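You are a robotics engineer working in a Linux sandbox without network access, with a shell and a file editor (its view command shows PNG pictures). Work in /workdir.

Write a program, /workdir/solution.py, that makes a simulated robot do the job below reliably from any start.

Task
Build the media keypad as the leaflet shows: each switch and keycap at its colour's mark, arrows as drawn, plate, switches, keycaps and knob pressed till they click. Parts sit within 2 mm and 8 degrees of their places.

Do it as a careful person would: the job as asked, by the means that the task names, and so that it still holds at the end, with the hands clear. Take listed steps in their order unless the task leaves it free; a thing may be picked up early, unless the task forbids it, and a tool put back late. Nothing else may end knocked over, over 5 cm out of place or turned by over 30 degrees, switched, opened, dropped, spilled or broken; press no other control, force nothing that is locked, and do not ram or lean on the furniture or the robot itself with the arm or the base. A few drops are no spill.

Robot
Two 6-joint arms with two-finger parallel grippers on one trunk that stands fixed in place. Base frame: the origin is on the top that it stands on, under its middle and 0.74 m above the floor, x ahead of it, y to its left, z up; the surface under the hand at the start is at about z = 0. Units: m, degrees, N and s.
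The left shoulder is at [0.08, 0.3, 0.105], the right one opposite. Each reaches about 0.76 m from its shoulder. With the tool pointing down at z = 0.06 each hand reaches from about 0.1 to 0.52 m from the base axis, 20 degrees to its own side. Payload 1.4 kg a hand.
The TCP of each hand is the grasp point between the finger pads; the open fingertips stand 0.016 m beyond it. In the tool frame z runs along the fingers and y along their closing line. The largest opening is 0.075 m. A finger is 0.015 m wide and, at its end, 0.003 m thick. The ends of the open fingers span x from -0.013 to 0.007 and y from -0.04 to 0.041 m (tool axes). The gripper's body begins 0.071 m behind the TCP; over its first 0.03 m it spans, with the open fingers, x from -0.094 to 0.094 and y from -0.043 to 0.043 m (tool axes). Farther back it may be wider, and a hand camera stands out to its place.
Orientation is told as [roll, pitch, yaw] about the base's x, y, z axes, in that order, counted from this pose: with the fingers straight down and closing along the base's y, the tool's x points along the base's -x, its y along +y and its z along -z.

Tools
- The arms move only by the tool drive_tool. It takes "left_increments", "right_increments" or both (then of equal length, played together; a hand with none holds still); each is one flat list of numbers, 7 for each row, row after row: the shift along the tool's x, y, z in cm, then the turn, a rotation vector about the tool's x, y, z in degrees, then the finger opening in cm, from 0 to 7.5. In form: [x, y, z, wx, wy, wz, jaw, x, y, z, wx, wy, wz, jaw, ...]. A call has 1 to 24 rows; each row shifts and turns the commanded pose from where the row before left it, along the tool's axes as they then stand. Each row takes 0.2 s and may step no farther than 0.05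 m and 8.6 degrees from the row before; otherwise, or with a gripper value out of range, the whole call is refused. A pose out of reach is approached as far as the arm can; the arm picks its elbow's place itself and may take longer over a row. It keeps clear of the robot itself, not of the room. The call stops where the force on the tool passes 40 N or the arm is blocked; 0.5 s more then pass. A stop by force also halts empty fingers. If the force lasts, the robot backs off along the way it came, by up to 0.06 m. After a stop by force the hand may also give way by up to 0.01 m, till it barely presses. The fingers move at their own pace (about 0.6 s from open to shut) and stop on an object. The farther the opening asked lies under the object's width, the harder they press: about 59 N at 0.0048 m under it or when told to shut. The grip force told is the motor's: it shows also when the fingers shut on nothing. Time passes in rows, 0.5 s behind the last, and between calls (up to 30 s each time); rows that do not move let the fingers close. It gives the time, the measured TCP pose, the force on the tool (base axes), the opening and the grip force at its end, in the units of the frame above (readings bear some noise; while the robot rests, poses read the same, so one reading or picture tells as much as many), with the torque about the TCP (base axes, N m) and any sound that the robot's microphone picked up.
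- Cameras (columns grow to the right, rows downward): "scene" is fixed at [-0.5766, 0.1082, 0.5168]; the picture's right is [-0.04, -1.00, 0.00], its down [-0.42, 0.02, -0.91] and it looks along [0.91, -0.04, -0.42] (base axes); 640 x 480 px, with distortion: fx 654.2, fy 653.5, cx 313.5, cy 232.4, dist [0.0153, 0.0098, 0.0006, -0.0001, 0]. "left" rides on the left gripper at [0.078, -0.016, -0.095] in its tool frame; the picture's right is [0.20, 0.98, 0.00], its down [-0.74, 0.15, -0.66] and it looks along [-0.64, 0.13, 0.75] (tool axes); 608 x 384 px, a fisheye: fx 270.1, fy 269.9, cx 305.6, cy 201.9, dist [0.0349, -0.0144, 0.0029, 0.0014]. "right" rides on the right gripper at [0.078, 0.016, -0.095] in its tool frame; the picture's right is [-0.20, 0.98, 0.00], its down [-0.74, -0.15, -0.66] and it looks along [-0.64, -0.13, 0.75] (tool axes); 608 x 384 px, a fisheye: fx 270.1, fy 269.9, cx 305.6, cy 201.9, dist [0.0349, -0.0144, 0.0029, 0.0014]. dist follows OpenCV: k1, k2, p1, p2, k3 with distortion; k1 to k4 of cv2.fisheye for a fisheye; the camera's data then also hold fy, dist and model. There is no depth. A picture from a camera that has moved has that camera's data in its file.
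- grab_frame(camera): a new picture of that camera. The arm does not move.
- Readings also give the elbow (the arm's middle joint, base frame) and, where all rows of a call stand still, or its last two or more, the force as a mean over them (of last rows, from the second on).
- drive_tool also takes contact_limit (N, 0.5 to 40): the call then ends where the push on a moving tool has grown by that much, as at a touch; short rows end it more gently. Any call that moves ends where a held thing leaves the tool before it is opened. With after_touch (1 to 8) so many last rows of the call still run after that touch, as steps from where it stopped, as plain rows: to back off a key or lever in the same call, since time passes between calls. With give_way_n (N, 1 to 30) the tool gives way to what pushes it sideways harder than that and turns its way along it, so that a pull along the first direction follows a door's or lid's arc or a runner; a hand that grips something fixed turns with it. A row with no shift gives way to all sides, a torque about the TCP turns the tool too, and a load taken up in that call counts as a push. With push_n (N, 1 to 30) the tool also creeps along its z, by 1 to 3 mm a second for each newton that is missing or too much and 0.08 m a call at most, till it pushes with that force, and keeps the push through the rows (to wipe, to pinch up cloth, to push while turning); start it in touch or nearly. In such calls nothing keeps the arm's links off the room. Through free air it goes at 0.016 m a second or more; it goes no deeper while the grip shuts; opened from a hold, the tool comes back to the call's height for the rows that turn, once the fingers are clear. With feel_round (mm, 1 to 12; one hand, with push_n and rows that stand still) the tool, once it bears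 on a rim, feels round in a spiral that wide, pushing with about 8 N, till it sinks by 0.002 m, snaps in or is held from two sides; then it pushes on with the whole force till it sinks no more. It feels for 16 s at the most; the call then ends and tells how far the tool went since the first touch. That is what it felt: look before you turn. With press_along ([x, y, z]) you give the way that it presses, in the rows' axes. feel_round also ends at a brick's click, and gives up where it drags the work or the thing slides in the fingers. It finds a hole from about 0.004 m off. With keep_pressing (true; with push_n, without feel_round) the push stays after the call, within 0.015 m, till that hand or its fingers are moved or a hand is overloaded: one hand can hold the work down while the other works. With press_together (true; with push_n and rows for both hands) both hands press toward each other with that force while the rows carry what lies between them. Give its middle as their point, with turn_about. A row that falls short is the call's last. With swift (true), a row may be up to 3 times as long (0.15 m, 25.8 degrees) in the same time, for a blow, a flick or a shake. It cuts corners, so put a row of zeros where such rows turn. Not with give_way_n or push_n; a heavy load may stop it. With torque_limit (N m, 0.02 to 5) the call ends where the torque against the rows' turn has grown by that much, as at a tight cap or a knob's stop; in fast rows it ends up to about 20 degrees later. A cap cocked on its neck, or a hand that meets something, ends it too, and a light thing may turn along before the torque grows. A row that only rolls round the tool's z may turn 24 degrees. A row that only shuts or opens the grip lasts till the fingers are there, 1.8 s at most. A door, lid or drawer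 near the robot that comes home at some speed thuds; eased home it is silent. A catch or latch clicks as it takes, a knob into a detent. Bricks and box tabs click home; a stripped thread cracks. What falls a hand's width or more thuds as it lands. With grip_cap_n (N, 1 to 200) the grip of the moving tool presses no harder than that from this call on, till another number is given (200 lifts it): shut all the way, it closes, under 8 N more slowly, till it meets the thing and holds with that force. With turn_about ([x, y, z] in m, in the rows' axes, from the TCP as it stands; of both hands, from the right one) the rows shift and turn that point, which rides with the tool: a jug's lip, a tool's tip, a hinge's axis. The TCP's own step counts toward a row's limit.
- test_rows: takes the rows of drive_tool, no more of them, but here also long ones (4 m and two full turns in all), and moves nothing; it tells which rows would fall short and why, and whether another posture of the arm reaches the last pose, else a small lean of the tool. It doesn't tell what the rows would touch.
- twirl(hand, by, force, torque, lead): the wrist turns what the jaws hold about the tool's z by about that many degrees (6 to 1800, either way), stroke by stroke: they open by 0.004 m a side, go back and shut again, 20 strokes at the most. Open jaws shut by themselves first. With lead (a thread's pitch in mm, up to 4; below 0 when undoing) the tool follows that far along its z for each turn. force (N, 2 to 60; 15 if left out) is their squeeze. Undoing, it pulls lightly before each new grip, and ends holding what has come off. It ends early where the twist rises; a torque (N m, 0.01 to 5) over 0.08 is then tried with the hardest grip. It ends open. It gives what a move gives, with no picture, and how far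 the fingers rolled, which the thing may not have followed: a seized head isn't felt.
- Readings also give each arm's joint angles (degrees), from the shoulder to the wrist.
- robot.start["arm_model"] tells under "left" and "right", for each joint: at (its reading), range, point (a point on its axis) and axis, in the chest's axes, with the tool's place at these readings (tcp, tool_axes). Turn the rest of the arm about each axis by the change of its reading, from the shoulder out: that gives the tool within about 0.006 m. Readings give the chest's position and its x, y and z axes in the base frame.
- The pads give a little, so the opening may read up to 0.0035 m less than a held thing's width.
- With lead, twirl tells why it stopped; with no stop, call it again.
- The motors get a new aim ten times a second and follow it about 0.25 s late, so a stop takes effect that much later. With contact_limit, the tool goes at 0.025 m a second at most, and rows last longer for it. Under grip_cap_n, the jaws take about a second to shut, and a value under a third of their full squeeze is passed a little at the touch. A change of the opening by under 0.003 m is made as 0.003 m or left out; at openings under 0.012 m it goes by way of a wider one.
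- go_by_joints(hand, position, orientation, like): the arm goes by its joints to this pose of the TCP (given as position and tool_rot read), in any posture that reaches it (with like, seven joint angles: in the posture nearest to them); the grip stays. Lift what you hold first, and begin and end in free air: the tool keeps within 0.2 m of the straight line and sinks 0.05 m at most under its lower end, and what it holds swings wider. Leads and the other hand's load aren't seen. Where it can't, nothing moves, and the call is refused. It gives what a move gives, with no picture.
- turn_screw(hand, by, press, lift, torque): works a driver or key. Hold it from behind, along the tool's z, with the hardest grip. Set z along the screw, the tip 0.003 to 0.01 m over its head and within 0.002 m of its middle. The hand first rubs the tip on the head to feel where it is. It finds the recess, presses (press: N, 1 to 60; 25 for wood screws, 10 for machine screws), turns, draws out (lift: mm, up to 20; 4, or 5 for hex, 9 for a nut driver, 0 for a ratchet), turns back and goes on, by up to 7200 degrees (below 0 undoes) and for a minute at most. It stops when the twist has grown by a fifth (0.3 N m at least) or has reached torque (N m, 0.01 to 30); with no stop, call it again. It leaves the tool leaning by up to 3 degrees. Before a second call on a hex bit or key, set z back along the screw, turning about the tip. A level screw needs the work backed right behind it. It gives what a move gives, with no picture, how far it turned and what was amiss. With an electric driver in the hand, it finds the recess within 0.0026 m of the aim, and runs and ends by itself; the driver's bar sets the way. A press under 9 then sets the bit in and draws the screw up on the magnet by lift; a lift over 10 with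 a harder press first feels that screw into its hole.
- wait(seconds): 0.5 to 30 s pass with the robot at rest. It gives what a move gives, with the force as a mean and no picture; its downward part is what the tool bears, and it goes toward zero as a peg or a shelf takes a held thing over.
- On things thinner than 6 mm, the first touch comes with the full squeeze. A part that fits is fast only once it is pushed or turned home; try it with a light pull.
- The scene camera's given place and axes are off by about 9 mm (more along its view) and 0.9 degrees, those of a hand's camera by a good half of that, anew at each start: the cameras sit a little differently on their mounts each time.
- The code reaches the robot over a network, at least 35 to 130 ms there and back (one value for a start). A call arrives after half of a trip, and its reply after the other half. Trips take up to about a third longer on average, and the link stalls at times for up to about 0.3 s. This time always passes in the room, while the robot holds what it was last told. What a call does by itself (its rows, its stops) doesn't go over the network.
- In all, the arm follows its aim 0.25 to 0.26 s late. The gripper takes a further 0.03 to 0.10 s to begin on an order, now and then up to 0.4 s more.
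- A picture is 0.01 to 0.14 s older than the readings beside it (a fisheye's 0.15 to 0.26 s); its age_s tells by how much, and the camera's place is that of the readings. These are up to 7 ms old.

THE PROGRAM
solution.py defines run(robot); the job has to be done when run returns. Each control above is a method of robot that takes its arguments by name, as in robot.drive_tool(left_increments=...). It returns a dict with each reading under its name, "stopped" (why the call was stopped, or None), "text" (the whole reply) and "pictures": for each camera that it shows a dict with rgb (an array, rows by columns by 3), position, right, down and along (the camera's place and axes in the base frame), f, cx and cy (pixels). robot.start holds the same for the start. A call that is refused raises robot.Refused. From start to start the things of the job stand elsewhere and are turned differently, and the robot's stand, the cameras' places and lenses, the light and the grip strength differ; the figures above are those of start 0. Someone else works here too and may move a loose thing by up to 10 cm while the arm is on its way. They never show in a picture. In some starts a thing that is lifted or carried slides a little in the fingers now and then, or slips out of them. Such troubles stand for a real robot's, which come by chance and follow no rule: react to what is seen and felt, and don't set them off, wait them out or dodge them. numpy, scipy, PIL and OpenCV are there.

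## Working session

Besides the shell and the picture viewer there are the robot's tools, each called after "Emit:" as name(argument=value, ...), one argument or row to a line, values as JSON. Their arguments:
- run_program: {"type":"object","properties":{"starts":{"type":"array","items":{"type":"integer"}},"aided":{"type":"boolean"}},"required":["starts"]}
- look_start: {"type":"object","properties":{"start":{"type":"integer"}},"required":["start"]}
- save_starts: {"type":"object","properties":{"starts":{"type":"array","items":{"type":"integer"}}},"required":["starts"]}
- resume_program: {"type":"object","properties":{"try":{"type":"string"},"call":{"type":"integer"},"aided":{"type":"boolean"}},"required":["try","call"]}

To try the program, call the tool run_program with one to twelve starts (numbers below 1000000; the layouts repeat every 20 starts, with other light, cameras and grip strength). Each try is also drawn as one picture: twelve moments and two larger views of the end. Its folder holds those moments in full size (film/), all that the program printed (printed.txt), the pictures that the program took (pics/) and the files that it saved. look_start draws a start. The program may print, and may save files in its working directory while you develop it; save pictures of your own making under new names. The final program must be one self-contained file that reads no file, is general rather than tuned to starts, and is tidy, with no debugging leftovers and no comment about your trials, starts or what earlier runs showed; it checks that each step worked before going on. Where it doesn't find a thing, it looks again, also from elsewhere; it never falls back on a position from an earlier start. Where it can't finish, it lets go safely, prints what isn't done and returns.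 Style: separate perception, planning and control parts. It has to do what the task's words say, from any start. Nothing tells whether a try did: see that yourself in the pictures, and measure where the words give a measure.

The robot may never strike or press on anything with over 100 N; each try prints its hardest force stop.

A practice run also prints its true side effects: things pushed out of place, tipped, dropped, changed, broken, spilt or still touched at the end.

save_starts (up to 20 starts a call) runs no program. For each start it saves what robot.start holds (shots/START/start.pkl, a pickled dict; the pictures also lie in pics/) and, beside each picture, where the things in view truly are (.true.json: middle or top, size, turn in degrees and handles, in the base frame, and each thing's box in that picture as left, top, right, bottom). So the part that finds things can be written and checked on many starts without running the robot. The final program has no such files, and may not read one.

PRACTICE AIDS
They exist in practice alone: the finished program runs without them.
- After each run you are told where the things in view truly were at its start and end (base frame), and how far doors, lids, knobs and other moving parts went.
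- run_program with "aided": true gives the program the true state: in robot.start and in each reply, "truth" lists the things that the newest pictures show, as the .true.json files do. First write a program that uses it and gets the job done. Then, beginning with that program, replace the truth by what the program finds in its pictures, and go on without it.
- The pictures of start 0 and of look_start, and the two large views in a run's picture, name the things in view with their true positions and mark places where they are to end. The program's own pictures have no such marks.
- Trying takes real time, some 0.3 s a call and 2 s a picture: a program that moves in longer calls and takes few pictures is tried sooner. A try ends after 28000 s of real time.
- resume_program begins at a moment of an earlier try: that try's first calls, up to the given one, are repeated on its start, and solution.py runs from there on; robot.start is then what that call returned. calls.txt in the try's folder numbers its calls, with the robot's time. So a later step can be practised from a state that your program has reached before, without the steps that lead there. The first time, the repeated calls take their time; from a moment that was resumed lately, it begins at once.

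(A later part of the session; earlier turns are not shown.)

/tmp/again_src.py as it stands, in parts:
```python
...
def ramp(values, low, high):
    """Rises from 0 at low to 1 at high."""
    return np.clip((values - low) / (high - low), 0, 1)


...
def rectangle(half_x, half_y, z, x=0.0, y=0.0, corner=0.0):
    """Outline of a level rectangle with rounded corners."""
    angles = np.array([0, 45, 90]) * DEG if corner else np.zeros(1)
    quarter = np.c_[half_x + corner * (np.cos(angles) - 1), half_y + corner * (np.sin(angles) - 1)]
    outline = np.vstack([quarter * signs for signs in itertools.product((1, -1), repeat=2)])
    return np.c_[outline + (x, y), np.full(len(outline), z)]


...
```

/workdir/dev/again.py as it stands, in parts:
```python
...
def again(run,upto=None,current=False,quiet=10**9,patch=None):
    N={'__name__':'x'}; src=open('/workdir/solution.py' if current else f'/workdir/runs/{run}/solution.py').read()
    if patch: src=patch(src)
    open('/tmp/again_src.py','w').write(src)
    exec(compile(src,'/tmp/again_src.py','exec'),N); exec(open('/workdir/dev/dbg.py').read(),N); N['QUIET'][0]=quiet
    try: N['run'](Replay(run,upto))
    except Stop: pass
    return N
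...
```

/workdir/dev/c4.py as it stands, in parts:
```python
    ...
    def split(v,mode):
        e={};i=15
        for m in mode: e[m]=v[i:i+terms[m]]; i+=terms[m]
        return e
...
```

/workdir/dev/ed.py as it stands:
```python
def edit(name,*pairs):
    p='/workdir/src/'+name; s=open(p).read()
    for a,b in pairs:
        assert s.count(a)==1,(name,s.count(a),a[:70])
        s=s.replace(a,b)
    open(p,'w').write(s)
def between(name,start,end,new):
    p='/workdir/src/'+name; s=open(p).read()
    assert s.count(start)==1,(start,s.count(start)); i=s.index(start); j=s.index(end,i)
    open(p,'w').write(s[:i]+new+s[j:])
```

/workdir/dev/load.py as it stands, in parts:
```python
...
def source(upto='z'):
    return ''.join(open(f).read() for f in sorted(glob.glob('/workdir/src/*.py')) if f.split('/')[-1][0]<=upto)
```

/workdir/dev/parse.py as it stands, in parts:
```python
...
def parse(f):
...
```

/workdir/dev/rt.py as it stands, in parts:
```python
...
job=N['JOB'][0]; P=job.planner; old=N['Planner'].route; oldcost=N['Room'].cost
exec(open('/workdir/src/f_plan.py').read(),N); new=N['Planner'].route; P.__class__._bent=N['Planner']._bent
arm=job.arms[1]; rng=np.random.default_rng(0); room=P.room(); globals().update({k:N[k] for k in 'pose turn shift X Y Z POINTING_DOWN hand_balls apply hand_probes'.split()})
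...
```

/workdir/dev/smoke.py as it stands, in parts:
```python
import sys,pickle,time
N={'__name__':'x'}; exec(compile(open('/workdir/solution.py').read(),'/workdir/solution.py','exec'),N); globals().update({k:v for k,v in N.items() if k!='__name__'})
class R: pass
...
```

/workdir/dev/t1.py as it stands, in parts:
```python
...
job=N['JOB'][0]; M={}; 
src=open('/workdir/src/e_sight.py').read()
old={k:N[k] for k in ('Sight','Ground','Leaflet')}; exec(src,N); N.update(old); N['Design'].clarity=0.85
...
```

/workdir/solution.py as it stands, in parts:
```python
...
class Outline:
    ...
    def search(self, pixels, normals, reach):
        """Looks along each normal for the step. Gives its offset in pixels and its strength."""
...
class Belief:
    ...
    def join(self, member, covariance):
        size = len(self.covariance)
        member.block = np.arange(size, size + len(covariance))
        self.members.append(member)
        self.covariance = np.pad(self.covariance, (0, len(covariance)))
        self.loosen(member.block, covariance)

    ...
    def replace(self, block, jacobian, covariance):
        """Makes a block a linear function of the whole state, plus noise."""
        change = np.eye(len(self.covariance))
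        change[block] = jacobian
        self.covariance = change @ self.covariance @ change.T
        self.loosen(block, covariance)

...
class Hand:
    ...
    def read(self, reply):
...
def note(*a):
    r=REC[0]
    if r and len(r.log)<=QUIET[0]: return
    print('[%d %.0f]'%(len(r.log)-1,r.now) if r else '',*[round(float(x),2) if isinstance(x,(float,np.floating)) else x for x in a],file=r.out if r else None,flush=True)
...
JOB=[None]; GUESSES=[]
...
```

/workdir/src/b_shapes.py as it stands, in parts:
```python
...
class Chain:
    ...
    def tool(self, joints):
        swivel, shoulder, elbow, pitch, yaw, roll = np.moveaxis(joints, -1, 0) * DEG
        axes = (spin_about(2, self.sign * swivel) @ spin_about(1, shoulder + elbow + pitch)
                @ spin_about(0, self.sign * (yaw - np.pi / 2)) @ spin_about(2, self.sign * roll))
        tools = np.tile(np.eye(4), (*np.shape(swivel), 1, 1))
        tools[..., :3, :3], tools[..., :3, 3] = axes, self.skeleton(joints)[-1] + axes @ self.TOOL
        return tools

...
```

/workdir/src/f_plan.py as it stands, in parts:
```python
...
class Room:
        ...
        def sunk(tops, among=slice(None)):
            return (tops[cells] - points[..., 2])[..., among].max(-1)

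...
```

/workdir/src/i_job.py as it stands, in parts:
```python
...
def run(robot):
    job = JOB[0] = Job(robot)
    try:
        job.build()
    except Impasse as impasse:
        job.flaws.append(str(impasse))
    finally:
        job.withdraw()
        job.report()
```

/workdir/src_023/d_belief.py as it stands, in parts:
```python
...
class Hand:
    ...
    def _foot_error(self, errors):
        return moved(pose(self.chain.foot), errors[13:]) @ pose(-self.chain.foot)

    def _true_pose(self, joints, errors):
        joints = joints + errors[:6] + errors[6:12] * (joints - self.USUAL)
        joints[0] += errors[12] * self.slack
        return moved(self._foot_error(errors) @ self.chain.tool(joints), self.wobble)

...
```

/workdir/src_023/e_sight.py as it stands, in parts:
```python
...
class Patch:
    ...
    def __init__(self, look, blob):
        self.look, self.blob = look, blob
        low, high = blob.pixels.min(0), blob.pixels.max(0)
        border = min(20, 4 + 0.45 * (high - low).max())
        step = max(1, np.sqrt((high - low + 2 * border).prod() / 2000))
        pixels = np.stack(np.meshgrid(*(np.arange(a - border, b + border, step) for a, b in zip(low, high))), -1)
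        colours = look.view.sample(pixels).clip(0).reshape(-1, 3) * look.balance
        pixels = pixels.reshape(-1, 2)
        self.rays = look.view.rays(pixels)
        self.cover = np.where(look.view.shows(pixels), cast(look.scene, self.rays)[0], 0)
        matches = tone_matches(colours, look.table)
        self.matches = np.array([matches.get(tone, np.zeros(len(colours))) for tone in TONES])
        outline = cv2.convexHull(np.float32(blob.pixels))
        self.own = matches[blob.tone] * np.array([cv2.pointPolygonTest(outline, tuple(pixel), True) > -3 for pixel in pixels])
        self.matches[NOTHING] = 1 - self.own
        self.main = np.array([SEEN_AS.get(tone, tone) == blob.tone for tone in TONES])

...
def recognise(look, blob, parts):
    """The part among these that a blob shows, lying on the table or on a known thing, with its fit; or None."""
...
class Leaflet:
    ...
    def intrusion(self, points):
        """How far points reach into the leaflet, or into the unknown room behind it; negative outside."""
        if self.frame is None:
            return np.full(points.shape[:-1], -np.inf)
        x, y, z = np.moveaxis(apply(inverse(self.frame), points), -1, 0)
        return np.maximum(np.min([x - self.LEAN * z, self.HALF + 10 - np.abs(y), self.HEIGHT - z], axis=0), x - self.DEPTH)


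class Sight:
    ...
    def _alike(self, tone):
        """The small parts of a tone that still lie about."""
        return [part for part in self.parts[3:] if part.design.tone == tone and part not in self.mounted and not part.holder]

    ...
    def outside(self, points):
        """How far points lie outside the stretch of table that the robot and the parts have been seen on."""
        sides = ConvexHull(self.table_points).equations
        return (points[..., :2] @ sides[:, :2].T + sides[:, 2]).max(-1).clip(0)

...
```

```bash
cd /workdir/dev; python - <<'E'
from ed import *
edit('i_job.py',('''    except Impasse as impasse:
        job.flaws.append(str(impasse))
''','''    except (Impasse, ValueError) as trouble:
        job.flaws.append(str(trouble))
'''))
E
cat > final.py <<'E'
"""writes the tidy solution.py (no hooks, no notes)"""
import re,sys
from load import *
lines=[l for l in source().split('\n') if not re.match(r'\s*note(_\w+)?\(.*\)$',l)]
s='\n'.join(lines).replace('JOB[0] = ','').rstrip('\n')+'\n'
assert not re.search(r'\bnote(_\w+)?\(|JOB',s)
compile(s,'solution.py','exec')
open(sys.argv[1] if len(sys.argv)>1 else '/workdir/solution.py','w').write(s)
E
python final.py /tmp/final.py; wc /tmp/final.py; python -m pyflakes /tmp/final.py 2>&1 | head; python - <<'E'
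import ast,re,collections
s=open('/tmp/final.py').read(); t=ast.parse(s)
words=collections.Counter(re.findall(r'[A-Za-z_]\w*',s))
names=set()
for n in ast.walk(t):
    if isinstance(n,(ast.FunctionDef,ast.ClassDef)): names.add(n.name)
    if isinstance(n,ast.Name) and isinstance(n.ctx,ast.Store): names.add(n.id)
    if isinstance(n,ast.Attribute) and isinstance(n.ctx,ast.Store): names.add(n.attr)
    if isinstance(n,ast.arg): names.add(n.arg)
print('once only:',[n for n in names if words[n]<2])
# unused locals / args
for f in ast.walk(t):
    if isinstance(f,ast.FunctionDef):
        st={n.id for n in ast.walk(f) if isinstance(n,ast.Name) and isinstance(n.ctx,ast.Store)}|{a.arg for a in f.args.args}
        ld={n.id for n in ast.walk(f) if isinstance(n,ast.Name) and isinstance(n.ctx,ast.Load)}
        u=st-ld-{'_','self'}
        if u: print(f.name,u)
attrs={n.attr for n in ast.walk(t) if isinstance(n,ast.Attribute) and isinstance(n.ctx,ast.Store)}
loads={n.attr for n in ast.walk(t) if isinstance(n,ast.Attribute) and isinstance(n.ctx,ast.Load)}
print('attrs never read',attrs-loads)
print('long lines',[(i+1,len(l)) for i,l in enumerate(s.split('\n')) if len(l)>130])
E
cat smoke.py | head -20
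```

```text
  2262  13419 113633 /tmp/final.py
python3.13: No module named pyflakes
once only: ['__len__']
attrs never read {'blob'}
long lines [(789, 132), (1003, 141), (1210, 134), (1888, 136)]
import sys,pickle,time
N={'__name__':'x'}; exec(compile(open('/workdir/solution.py').read(),'/workdir/solution.py','exec'),N); globals().update({k:v for k,v in N.items() if k!='__name__'})
class R: pass
for s in sys.argv[1:]:
    r=R(); r.start=pickle.load(open(f'/workdir/shots/{s}/start.pkl','rb'))
    sys.path.insert(0,'/workdir'); import os; os.chdir('/workdir'); from truth import things
    TRUTH.clear(); TRUTH.update(things(s))
    job=Job(r); print('=== start',s); t=time.time()
    for arm in job.arms:
        view=View(r.start['pictures'][arm.side]); job.sight.fit_fingers(arm,view); job.sight.survey(arm,view)
    print(time.time()-t,[(b.tone,b.at(10)[:2].round(),round(b.area),round(b.distance)) for b in job.sight.sightings])
```

```bash
cd /workdir/dev; awk 'length>126 {print NR": "$0}' /tmp/final.py
```

```text
208:     return np.vstack([rectangle(low_half, low_half, low, corner=corner), rectangle(high_half, high_half, high, corner=corner)])
789:         return self._foot_error(self.errors) @ self.chain.tool(joints + self.errors[:6] + self.errors[6:12] * (joints - self.USUAL))
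1003:         greys = level[np.ptp(level, axis=1) <= max(0.25, np.percentile(np.ptp(level, axis=1) / (level.max(1) + 1), 10)) * (level.max(1) + 1)]
1210:         border += [(share * slope + side * self.HALF * Y, side * Y, -side * Y) for share in (0.1, 0.3, 0.55, 0.8) for side in (-1, 1)]
1456:             found, fit = recognise(look, max(blobs, key=lambda blob: blob.area), self._alike(part.design.tone)) or (None, None)
1533:         return cost + 5 * ramp(sunk(self.near), 0, 4) + 1.5 * ramp(sunk(self.wide), 0, 8) + 20 * ramp(sunk(self.near, body), 0, 4)
1675:         leads = [(cost + sight.outside(point) / 100 + 3 * sum(np.linalg.norm(point - before) < near for before in visited), point)
1888:         goal = {"position": (position / 1000).tolist(), "orientation": angles.tolist(), "like": self.reply[self.side + "_joint angles"]}
```

```bash
cd /workdir/dev; python - <<'E'
from ed import *
edit('b_shapes.py',('''    return np.vstack([rectangle(low_half, low_half, low, corner=corner), rectangle(high_half, high_half, high, corner=corner)])
''','''    return np.vstack([rectangle(half, half, z, corner=corner) for half, z in ((low_half, low), (high_half, high))])
'''))
edit('d_belief.py',('''        return self._foot_error(self.errors) @ self.chain.tool(joints + self.errors[:6] + self.errors[6:12] * (joints - self.USUAL))
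''','''        return self._foot_error(self.errors) @ self.chain.tool(self._true_joints(joints, self.errors))
'''),
('''    def _true_pose(self, joints, errors):
        joints = joints + errors[:6] + errors[6:12] * (joints - self.USUAL)
''','''    def _true_joints(self, joints, errors):
        return joints + errors[:6] + errors[6:12] * (joints - self.USUAL)

    def _true_pose(self, joints, errors):
        joints = self._true_joints(joints, errors)
'''))
edit('e_sight.py',('''        greys = level[np.ptp(level, axis=1) <= max(0.25, np.percentile(np.ptp(level, axis=1) / (level.max(1) + 1), 10)) * (level.max(1) + 1)]
''','''        saturation = np.ptp(level, axis=1) / (level.max(1) + 1)
        greys = level[saturation <= max(0.25, np.percentile(saturation, 10))]
'''),
('''        border += [(share * slope + side * self.HALF * Y, side * Y, -side * Y) for share in (0.1, 0.3, 0.55, 0.8) for side in (-1, 1)]
''','''        border += [(share * slope + side * self.HALF * Y, side * Y, -side * Y)
                   for share in (0.1, 0.3, 0.55, 0.8) for side in (-1, 1)]
'''),
('''            found, fit = recognise(look, max(blobs, key=lambda blob: blob.area), self._alike(part.design.tone)) or (None, None)
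''','''            largest = max(blobs, key=lambda blob: blob.area)
            found, fit = recognise(look, largest, self._alike(part.design.tone)) or (None, None)
'''),
('self.look, self.blob = look, blob','self.look = look'))
edit('f_plan.py',('''        return cost + 5 * ramp(sunk(self.near), 0, 4) + 1.5 * ramp(sunk(self.wide), 0, 8) + 20 * ramp(sunk(self.near, body), 0, 4)
''','''        cost += 5 * ramp(sunk(self.near), 0, 4) + 1.5 * ramp(sunk(self.wide), 0, 8)
        return cost + 20 * ramp(sunk(self.near, body), 0, 4)
'''),
('''        leads = [(cost + sight.outside(point) / 100 + 3 * sum(np.linalg.norm(point - before) < near for before in visited), point)
                 for cost, point in leads if sight.leaflet.intrusion(point) < 0]
''','''        visits = [sum(np.linalg.norm(point - before) < near for before in visited) for _, point in leads]
        leads = [(cost + sight.outside(point) / 100 + 3 * count, point)
                 for (cost, point), count in zip(leads, visits) if sight.leaflet.intrusion(point) < 0]
'''))
edit('h_control.py',('''        goal = {"position": (position / 1000).tolist(), "orientation": angles.tolist(), "like": self.reply[self.side + "_joint angles"]}
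''','''        goal = {"position": (position / 1000).tolist(), "orientation": angles.tolist(),
                "like": self.reply[self.side + "_joint angles"]}
'''))
E
grep -n "\.blob\b" ../src/*.py hooks.py; grep -n "Room(\|\.route(" ../src/*.py hooks.py; python build.py; python - <<'E'
from again import *
import time; t=time.time()
N=again('023_start89',130,current=True,quiet=0)
print(time.time()-t)
E
```

```text
../src/f_plan.py:101:        return Room(self.sight.ground, self.sight.leaflet, lying, berth)
../src/i_job.py:58:            arrived = arm.run(self.planner.route(arm, joints, berth))
[0 0]    guess None plate 4.00 s0.97 y-126 t4;
[0 0] FOUND switch plate [473.9 183.3   6.7] yaw -126 tilt 4 | true [478. 179.  16.] yaw -128 tilt 0
[3 3] LEAFLET (array([437., -68.]), -41, 'centre', array([ 510., -131.])) 8.78 | true None
[3 3] route right [  0. -20. 115.  82.  90.   0.] costs [2.04]
[4 6] route left [  0.   0.  95.  84.  90. -75.] costs [2.1]
[8 12]    fit switch plate len 380 sup 0.88 like 0.00 m 5.0 
[8 12] route left [20. 20. 75. 76. 90.  0.] costs [2.87]
[12 17]    fit switch plate len 790 sup 0.90 like 0.00 m 1.8 
[12 17] route left [ 40.   0.  95.  84.  90. 100.] costs [2.]
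[16 23]    guess None case 3.00 s0.90 y123 t2;
[16 23] FOUND keypad case [334.2  37.7  -0. ] yaw 123 tilt 0 | true [331.  39.  12.] yaw 122 tilt 0
[16 23] route left [ 70.   0.  95.  84.  90. -40.] costs [2.29]
[21 32]    fit keypad case len 239 sup 0.86 like 0.00 m 9.0 
[21 32] route left [  0. -20. 115.  82.  90.   0.] costs [2.72]
[25 39]    fit keypad case len 173 sup 0.92 like 0.00 m 6.9 
[25 39]    guess green [259. 403.] a5792 d295 board 0.07 s0.96 y-120 t4; board 0.38 s0.74 y-119 t3; board 0.38 s0.73 y60 t4; board 0.56 s0.62 y60 t5;
[25 39] FOUND circuit board [270.5 419.8   3.4] yaw -120 tilt 4 | true [269. 422.  12.] yaw -121 tilt 3
[25 39] LEAFLET (array([437., -72.]), -41, 'centre', array([ 510., -135.])) 29.33 | true None
[25 39] route right [  0. -20. 113.  86.  90. -75.] costs [2.21]
[29 47] route right [ 20. -10. 102.  79.  90.   0.] costs [2.]
[33 52]    fit keypad case len 194 sup 0.88 like 0.00 m 1.5 
[33 52] route right [ 40.   0.  95.  84.  90. 100.] costs [2.78]
[37 58]    fit keypad case len 153 sup 0.88 like 0.00 m 4.5 
[37 58] route right [ 70.   0.  95.  84.  90. -40.] costs [2.44]
[42 67]    fit keypad case len 203 sup 0.84 like 0.00 m 8.2 
[42 67] route right [  0. -20. 115.  82.  90.   0.] costs [2.67]
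[46 74] LEAFLET (array([439., -61.]), -42, 'centre', array([ 511., -124.])) 61.96 | true None
[46 74] leg circuit board left cost 0.04 0.04 tilt 0.0 to [333.53  36.51  15.38] SEAT
[47 76] route left [-29.46  -4.84 125.06  62.64  87.25  32.58] costs [2.]
[51 82]    fit circuit board len 411 sup 0.92 like 0.00 m 3.5 
[51 82]    guess black [224. 306.] a172 d151 knob 2.01 s0.42 y-61 t92; knob 2.14 s0.30 y-100 t86; knob 2.15 s0.28 y94 t91; knob 2.15 s0.26 y61 t88;
[51 82]    guess black [ 96. 353.] a208 d190 knob 1.82 s0.25 y-11 t91; knob 2.06 s0.32 y-136 t87; knob 2.07 s0.09 y-140 t89; knob 2.10 s0.12 y25 t91;
[51 82]    guess black [288. 368.] a180 d185 knob 1.87 s0.15 y8 t89; knob 1.91 s0.11 y-16 t91; knob 1.94 s0.15 y-174 t89; knob 2.03 s0.28 y-68 t98;
[51 82]    guess black [210. 444.] a737 d206 knob 1.46 s0.06 y133 t90; knob 1.48 s0.04 y135 t90; knob 1.50 s0.00 y43 t90; knob 1.50 s0.00 y-89 t90;
[54 85]    fit circuit board len 382 sup 0.89 like 0.00 m 0.5 
[57 87]    fit circuit board len 310 sup 0.84 like 0.00 m 1.2 
[59 89] GRIP circuit board 10.9 [0.71 0.37 0.09]
[62 92]    fit circuit board len 301 sup 0.88 like 0.00 m 0.9 
[62 92]    guess black [226. 309.] a201 d153 knob 1.92 s0.33 y-2 t2; knob 2.04 s0.32 y149 t93; knob 2.09 s0.33 y62 t93; knob 2.10 s0.25 y-176 t91;
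[62 92]    guess black [ 94. 356.] a275 d192 knob 1.40 s0.31 y-8 t89; knob 1.52 s0.26 y-6 t90; knob 1.61 s0.19 y2 t91; knob 1.61 s0.20 y52 t88;
[62 92]    guess black [288. 368.] a180 d186 knob 2.17 s0.55 y-53 t76; knob 2.20 s0.61 y-159 t93; knob 2.20 s0.21 y144 t88; knob 2.24 s0.29 y48 t88;
[62 92] HELD circuit board 10.9 [ 0.5  0.5 -0.  -0.8 -0.1 -0.5]
[62 92] leg circuit board left cost 0.01 0.0 tilt 0.83 to [333.54  36.67  15.39] SEAT
[62 92] route left [ 30.96  31.61  76.63  76.69  88.53 -24.98] costs [2.]
[66 99]    fit circuit board len 302 sup 0.91 like 0.00 m 6.0 
[66 99]    fit keypad case len 307 sup 0.87 like 0.00 m 22.8 
[66 99]    fit keypad case len 307 sup 0.90 like 0.00 m 16.2 r0.13
[66 99]    fit switch plate len 941 sup 0.97 like 0.00 m 6.9 
[66 99]    guess red [201.  72.] a198 d230 switch 0.63 s0.89 y13 t2; switch 0.64 s0.88 y13 t2; switch 0.87 s0.60 y-157 t21; switch 0.90 s0.58 y-90 t20;
[66 99] FOUND red key switch [201.   72.6   1.2] yaw 13 tilt 2 | true [200.  74.   9.] yaw -167 tilt 0
[66 99]    guess blue [234. 122.] a178 d194 switch 0.54 s0.89 y5 t1; switch 0.56 s0.91 y94 t3; switch 0.56 s0.91 y4 t3; switch 0.82 s0.77 y-167 t24;
[66 99] FOUND blue key switch [232.  123.5  -0.4] yaw 5 tilt 1 | true [232. 125.   9.] yaw 95 tilt 0
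[66 99]    guess black [448. 189.] a704 d211 knob 1.54 s0.56 y-116 t93; knob 1.61 s0.26 y-30 t94; knob 1.61 s0.31 y-151 t82; knob 1.63 s0.37 y-165 t87;
[66 99]    guess black [393.  94.] a153 d204 knob 1.60 s0.00 y0 t0; knob 1.60 s0.00 y175 t90; knob 1.60 s0.00 y148 t90; knob 1.60 s0.00 y148 t90;
[66 99] route left [53.41 34.9  70.95 77.79 88.96 -2.42] costs [2.]
[70 106]    fit circuit board len 298 sup 0.95 like 0.00 m 1.8 
[70 106]    fit keypad case len 331 sup 0.92 like 0.00 m 7.2 
[70 106]    fit switch plate len 361 sup 0.95 like 0.00 m 10.6 
[70 106]    guess purple [163. -55.] a224 d205 switch 0.56 s0.87 y45 t1; switch 0.57 s0.85 y45 t1; switch 0.75 s0.71 y-137 t34; switch 0.82 s0.57 y-136 t26;
[70 106] FOUND purple key switch [165.1 -51.8   5.2] yaw 45 tilt 1 | true [162. -50.  14.] yaw -135 tilt 0
[70 106]    guess black [300. -34.] a159 d202 knob 1.60 s0.00 y0 t0; knob 1.60 s0.00 y-49 t90; knob 1.60 s0.00 y-49 t90; knob 1.60 s0.00 y-49 t90;
[70 106]    guess black [ 240. -106.] a469 d230 knob 0.06 s1.00 y6 t2; knob 0.17 s0.85 y-136 t92; knob 0.17 s0.84 y-132 t88; knob 0.26 s0.77 y-137 t80;
[70 106] FOUND volume knob [ 240.  -106.5    0.2] yaw 6 tilt 2 | true [ 237. -105.    8.] yaw 75 tilt 0
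[73 111]    fit circuit board len 300 sup 0.74 like 0.00 m 2.2 
[73 111]    fit circuit board len 299 sup 0.74 like 0.00 m 3.8 r0.13
[73 111]    fit circuit board len 300 sup 0.74 like 0.00 m 10.6 r0.20
[73 111]    fit circuit board len 303 sup 0.76 like 0.00 m 7.7 r0.20
[76 113]    fit circuit board len 296 sup 0.78 like 0.00 m 8.1 
[76 113]    fit circuit board len 298 sup 0.81 like 0.00 m 0.7 r0.13
[81 120] TRY circuit board [0. 0.] True [ 1.1 -0.1  2.4  0.2 -1.3  0.1] F [-2.1 -0.1  1.7]
[82 121]   press 6.0 [ 1.3 -0.9  5.9] 0
[85 122]    fit circuit board len 288 sup 0.78 like 0.00 m 5.0 
[85 122]    fit circuit board len 276 sup 0.76 like 0.00 m 0.4 r0.13
[90 127]    fit circuit board len 368 sup 0.84 like 0.00 m 0.7 
[90 127] SEATED circuit board (True, False) [ 0.2 -0.  -0.4 -0.5  0.  -0.2] [331.  39.  25.] yaw 122 tilt 0
[90 127] leg switch plate left cost 2.65 1.36 tilt 15.0 to [333.09  37.52  16.99] SEAT
[91 128] route left [ 15.8   39.96  62.2   75.81 103.86  69.5 ] costs [2.]
[95 135]    fit switch plate len 1141 sup 0.97 like 0.00 m 2.0 
[98 137]    fit switch plate len 1209 sup 0.94 like 0.00 m 2.7 
[101 139]    fit switch plate len 1243 sup 0.94 like 0.00 m 1.0 
Trying again: the hand does not get down to the switch plate.
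[109 149] HITCH the hand does not get down to the switch plate
[109 149] leg switch plate left cost 9.68 8.38 tilt 15.0 to [333.11  37.53  16.99] SEAT
[110 150] route left [ 15.81  40.09  61.99  75.93 103.92  69.52] costs [2.]
[114 155]    fit switch plate len 1152 sup 0.95 like 0.00 m 0.4 
[117 157]    fit switch plate len 1206 sup 0.93 like 0.00 m 1.3 
[120 159]    fit switch plate len 1243 sup 0.95 like 0.00 m 0.4 
[124 165] GRIP switch plate 51.2 [ 0.13 -0.34  0.04]
[127 167]    fit switch plate len 1178 sup 0.93 like 0.00 m 0.4 
[127 167] HELD switch plate 51.2 [-0.3  0.  -0.2 -0.2  0.1  0.2]
[127 167] leg switch plate left cost 1.52 0.0 tilt 15.12 to [333.11  37.53  16.99] SEAT
[127 167] route left [ 31.69  28.3   80.64  61.73  82.79 -22.54] costs [2.]
[130 174] route left [ 16.14  14.6  103.6   51.83  86.65  -8.44] costs [2.]
cpu 21 calls 131
14.438330888748169
```

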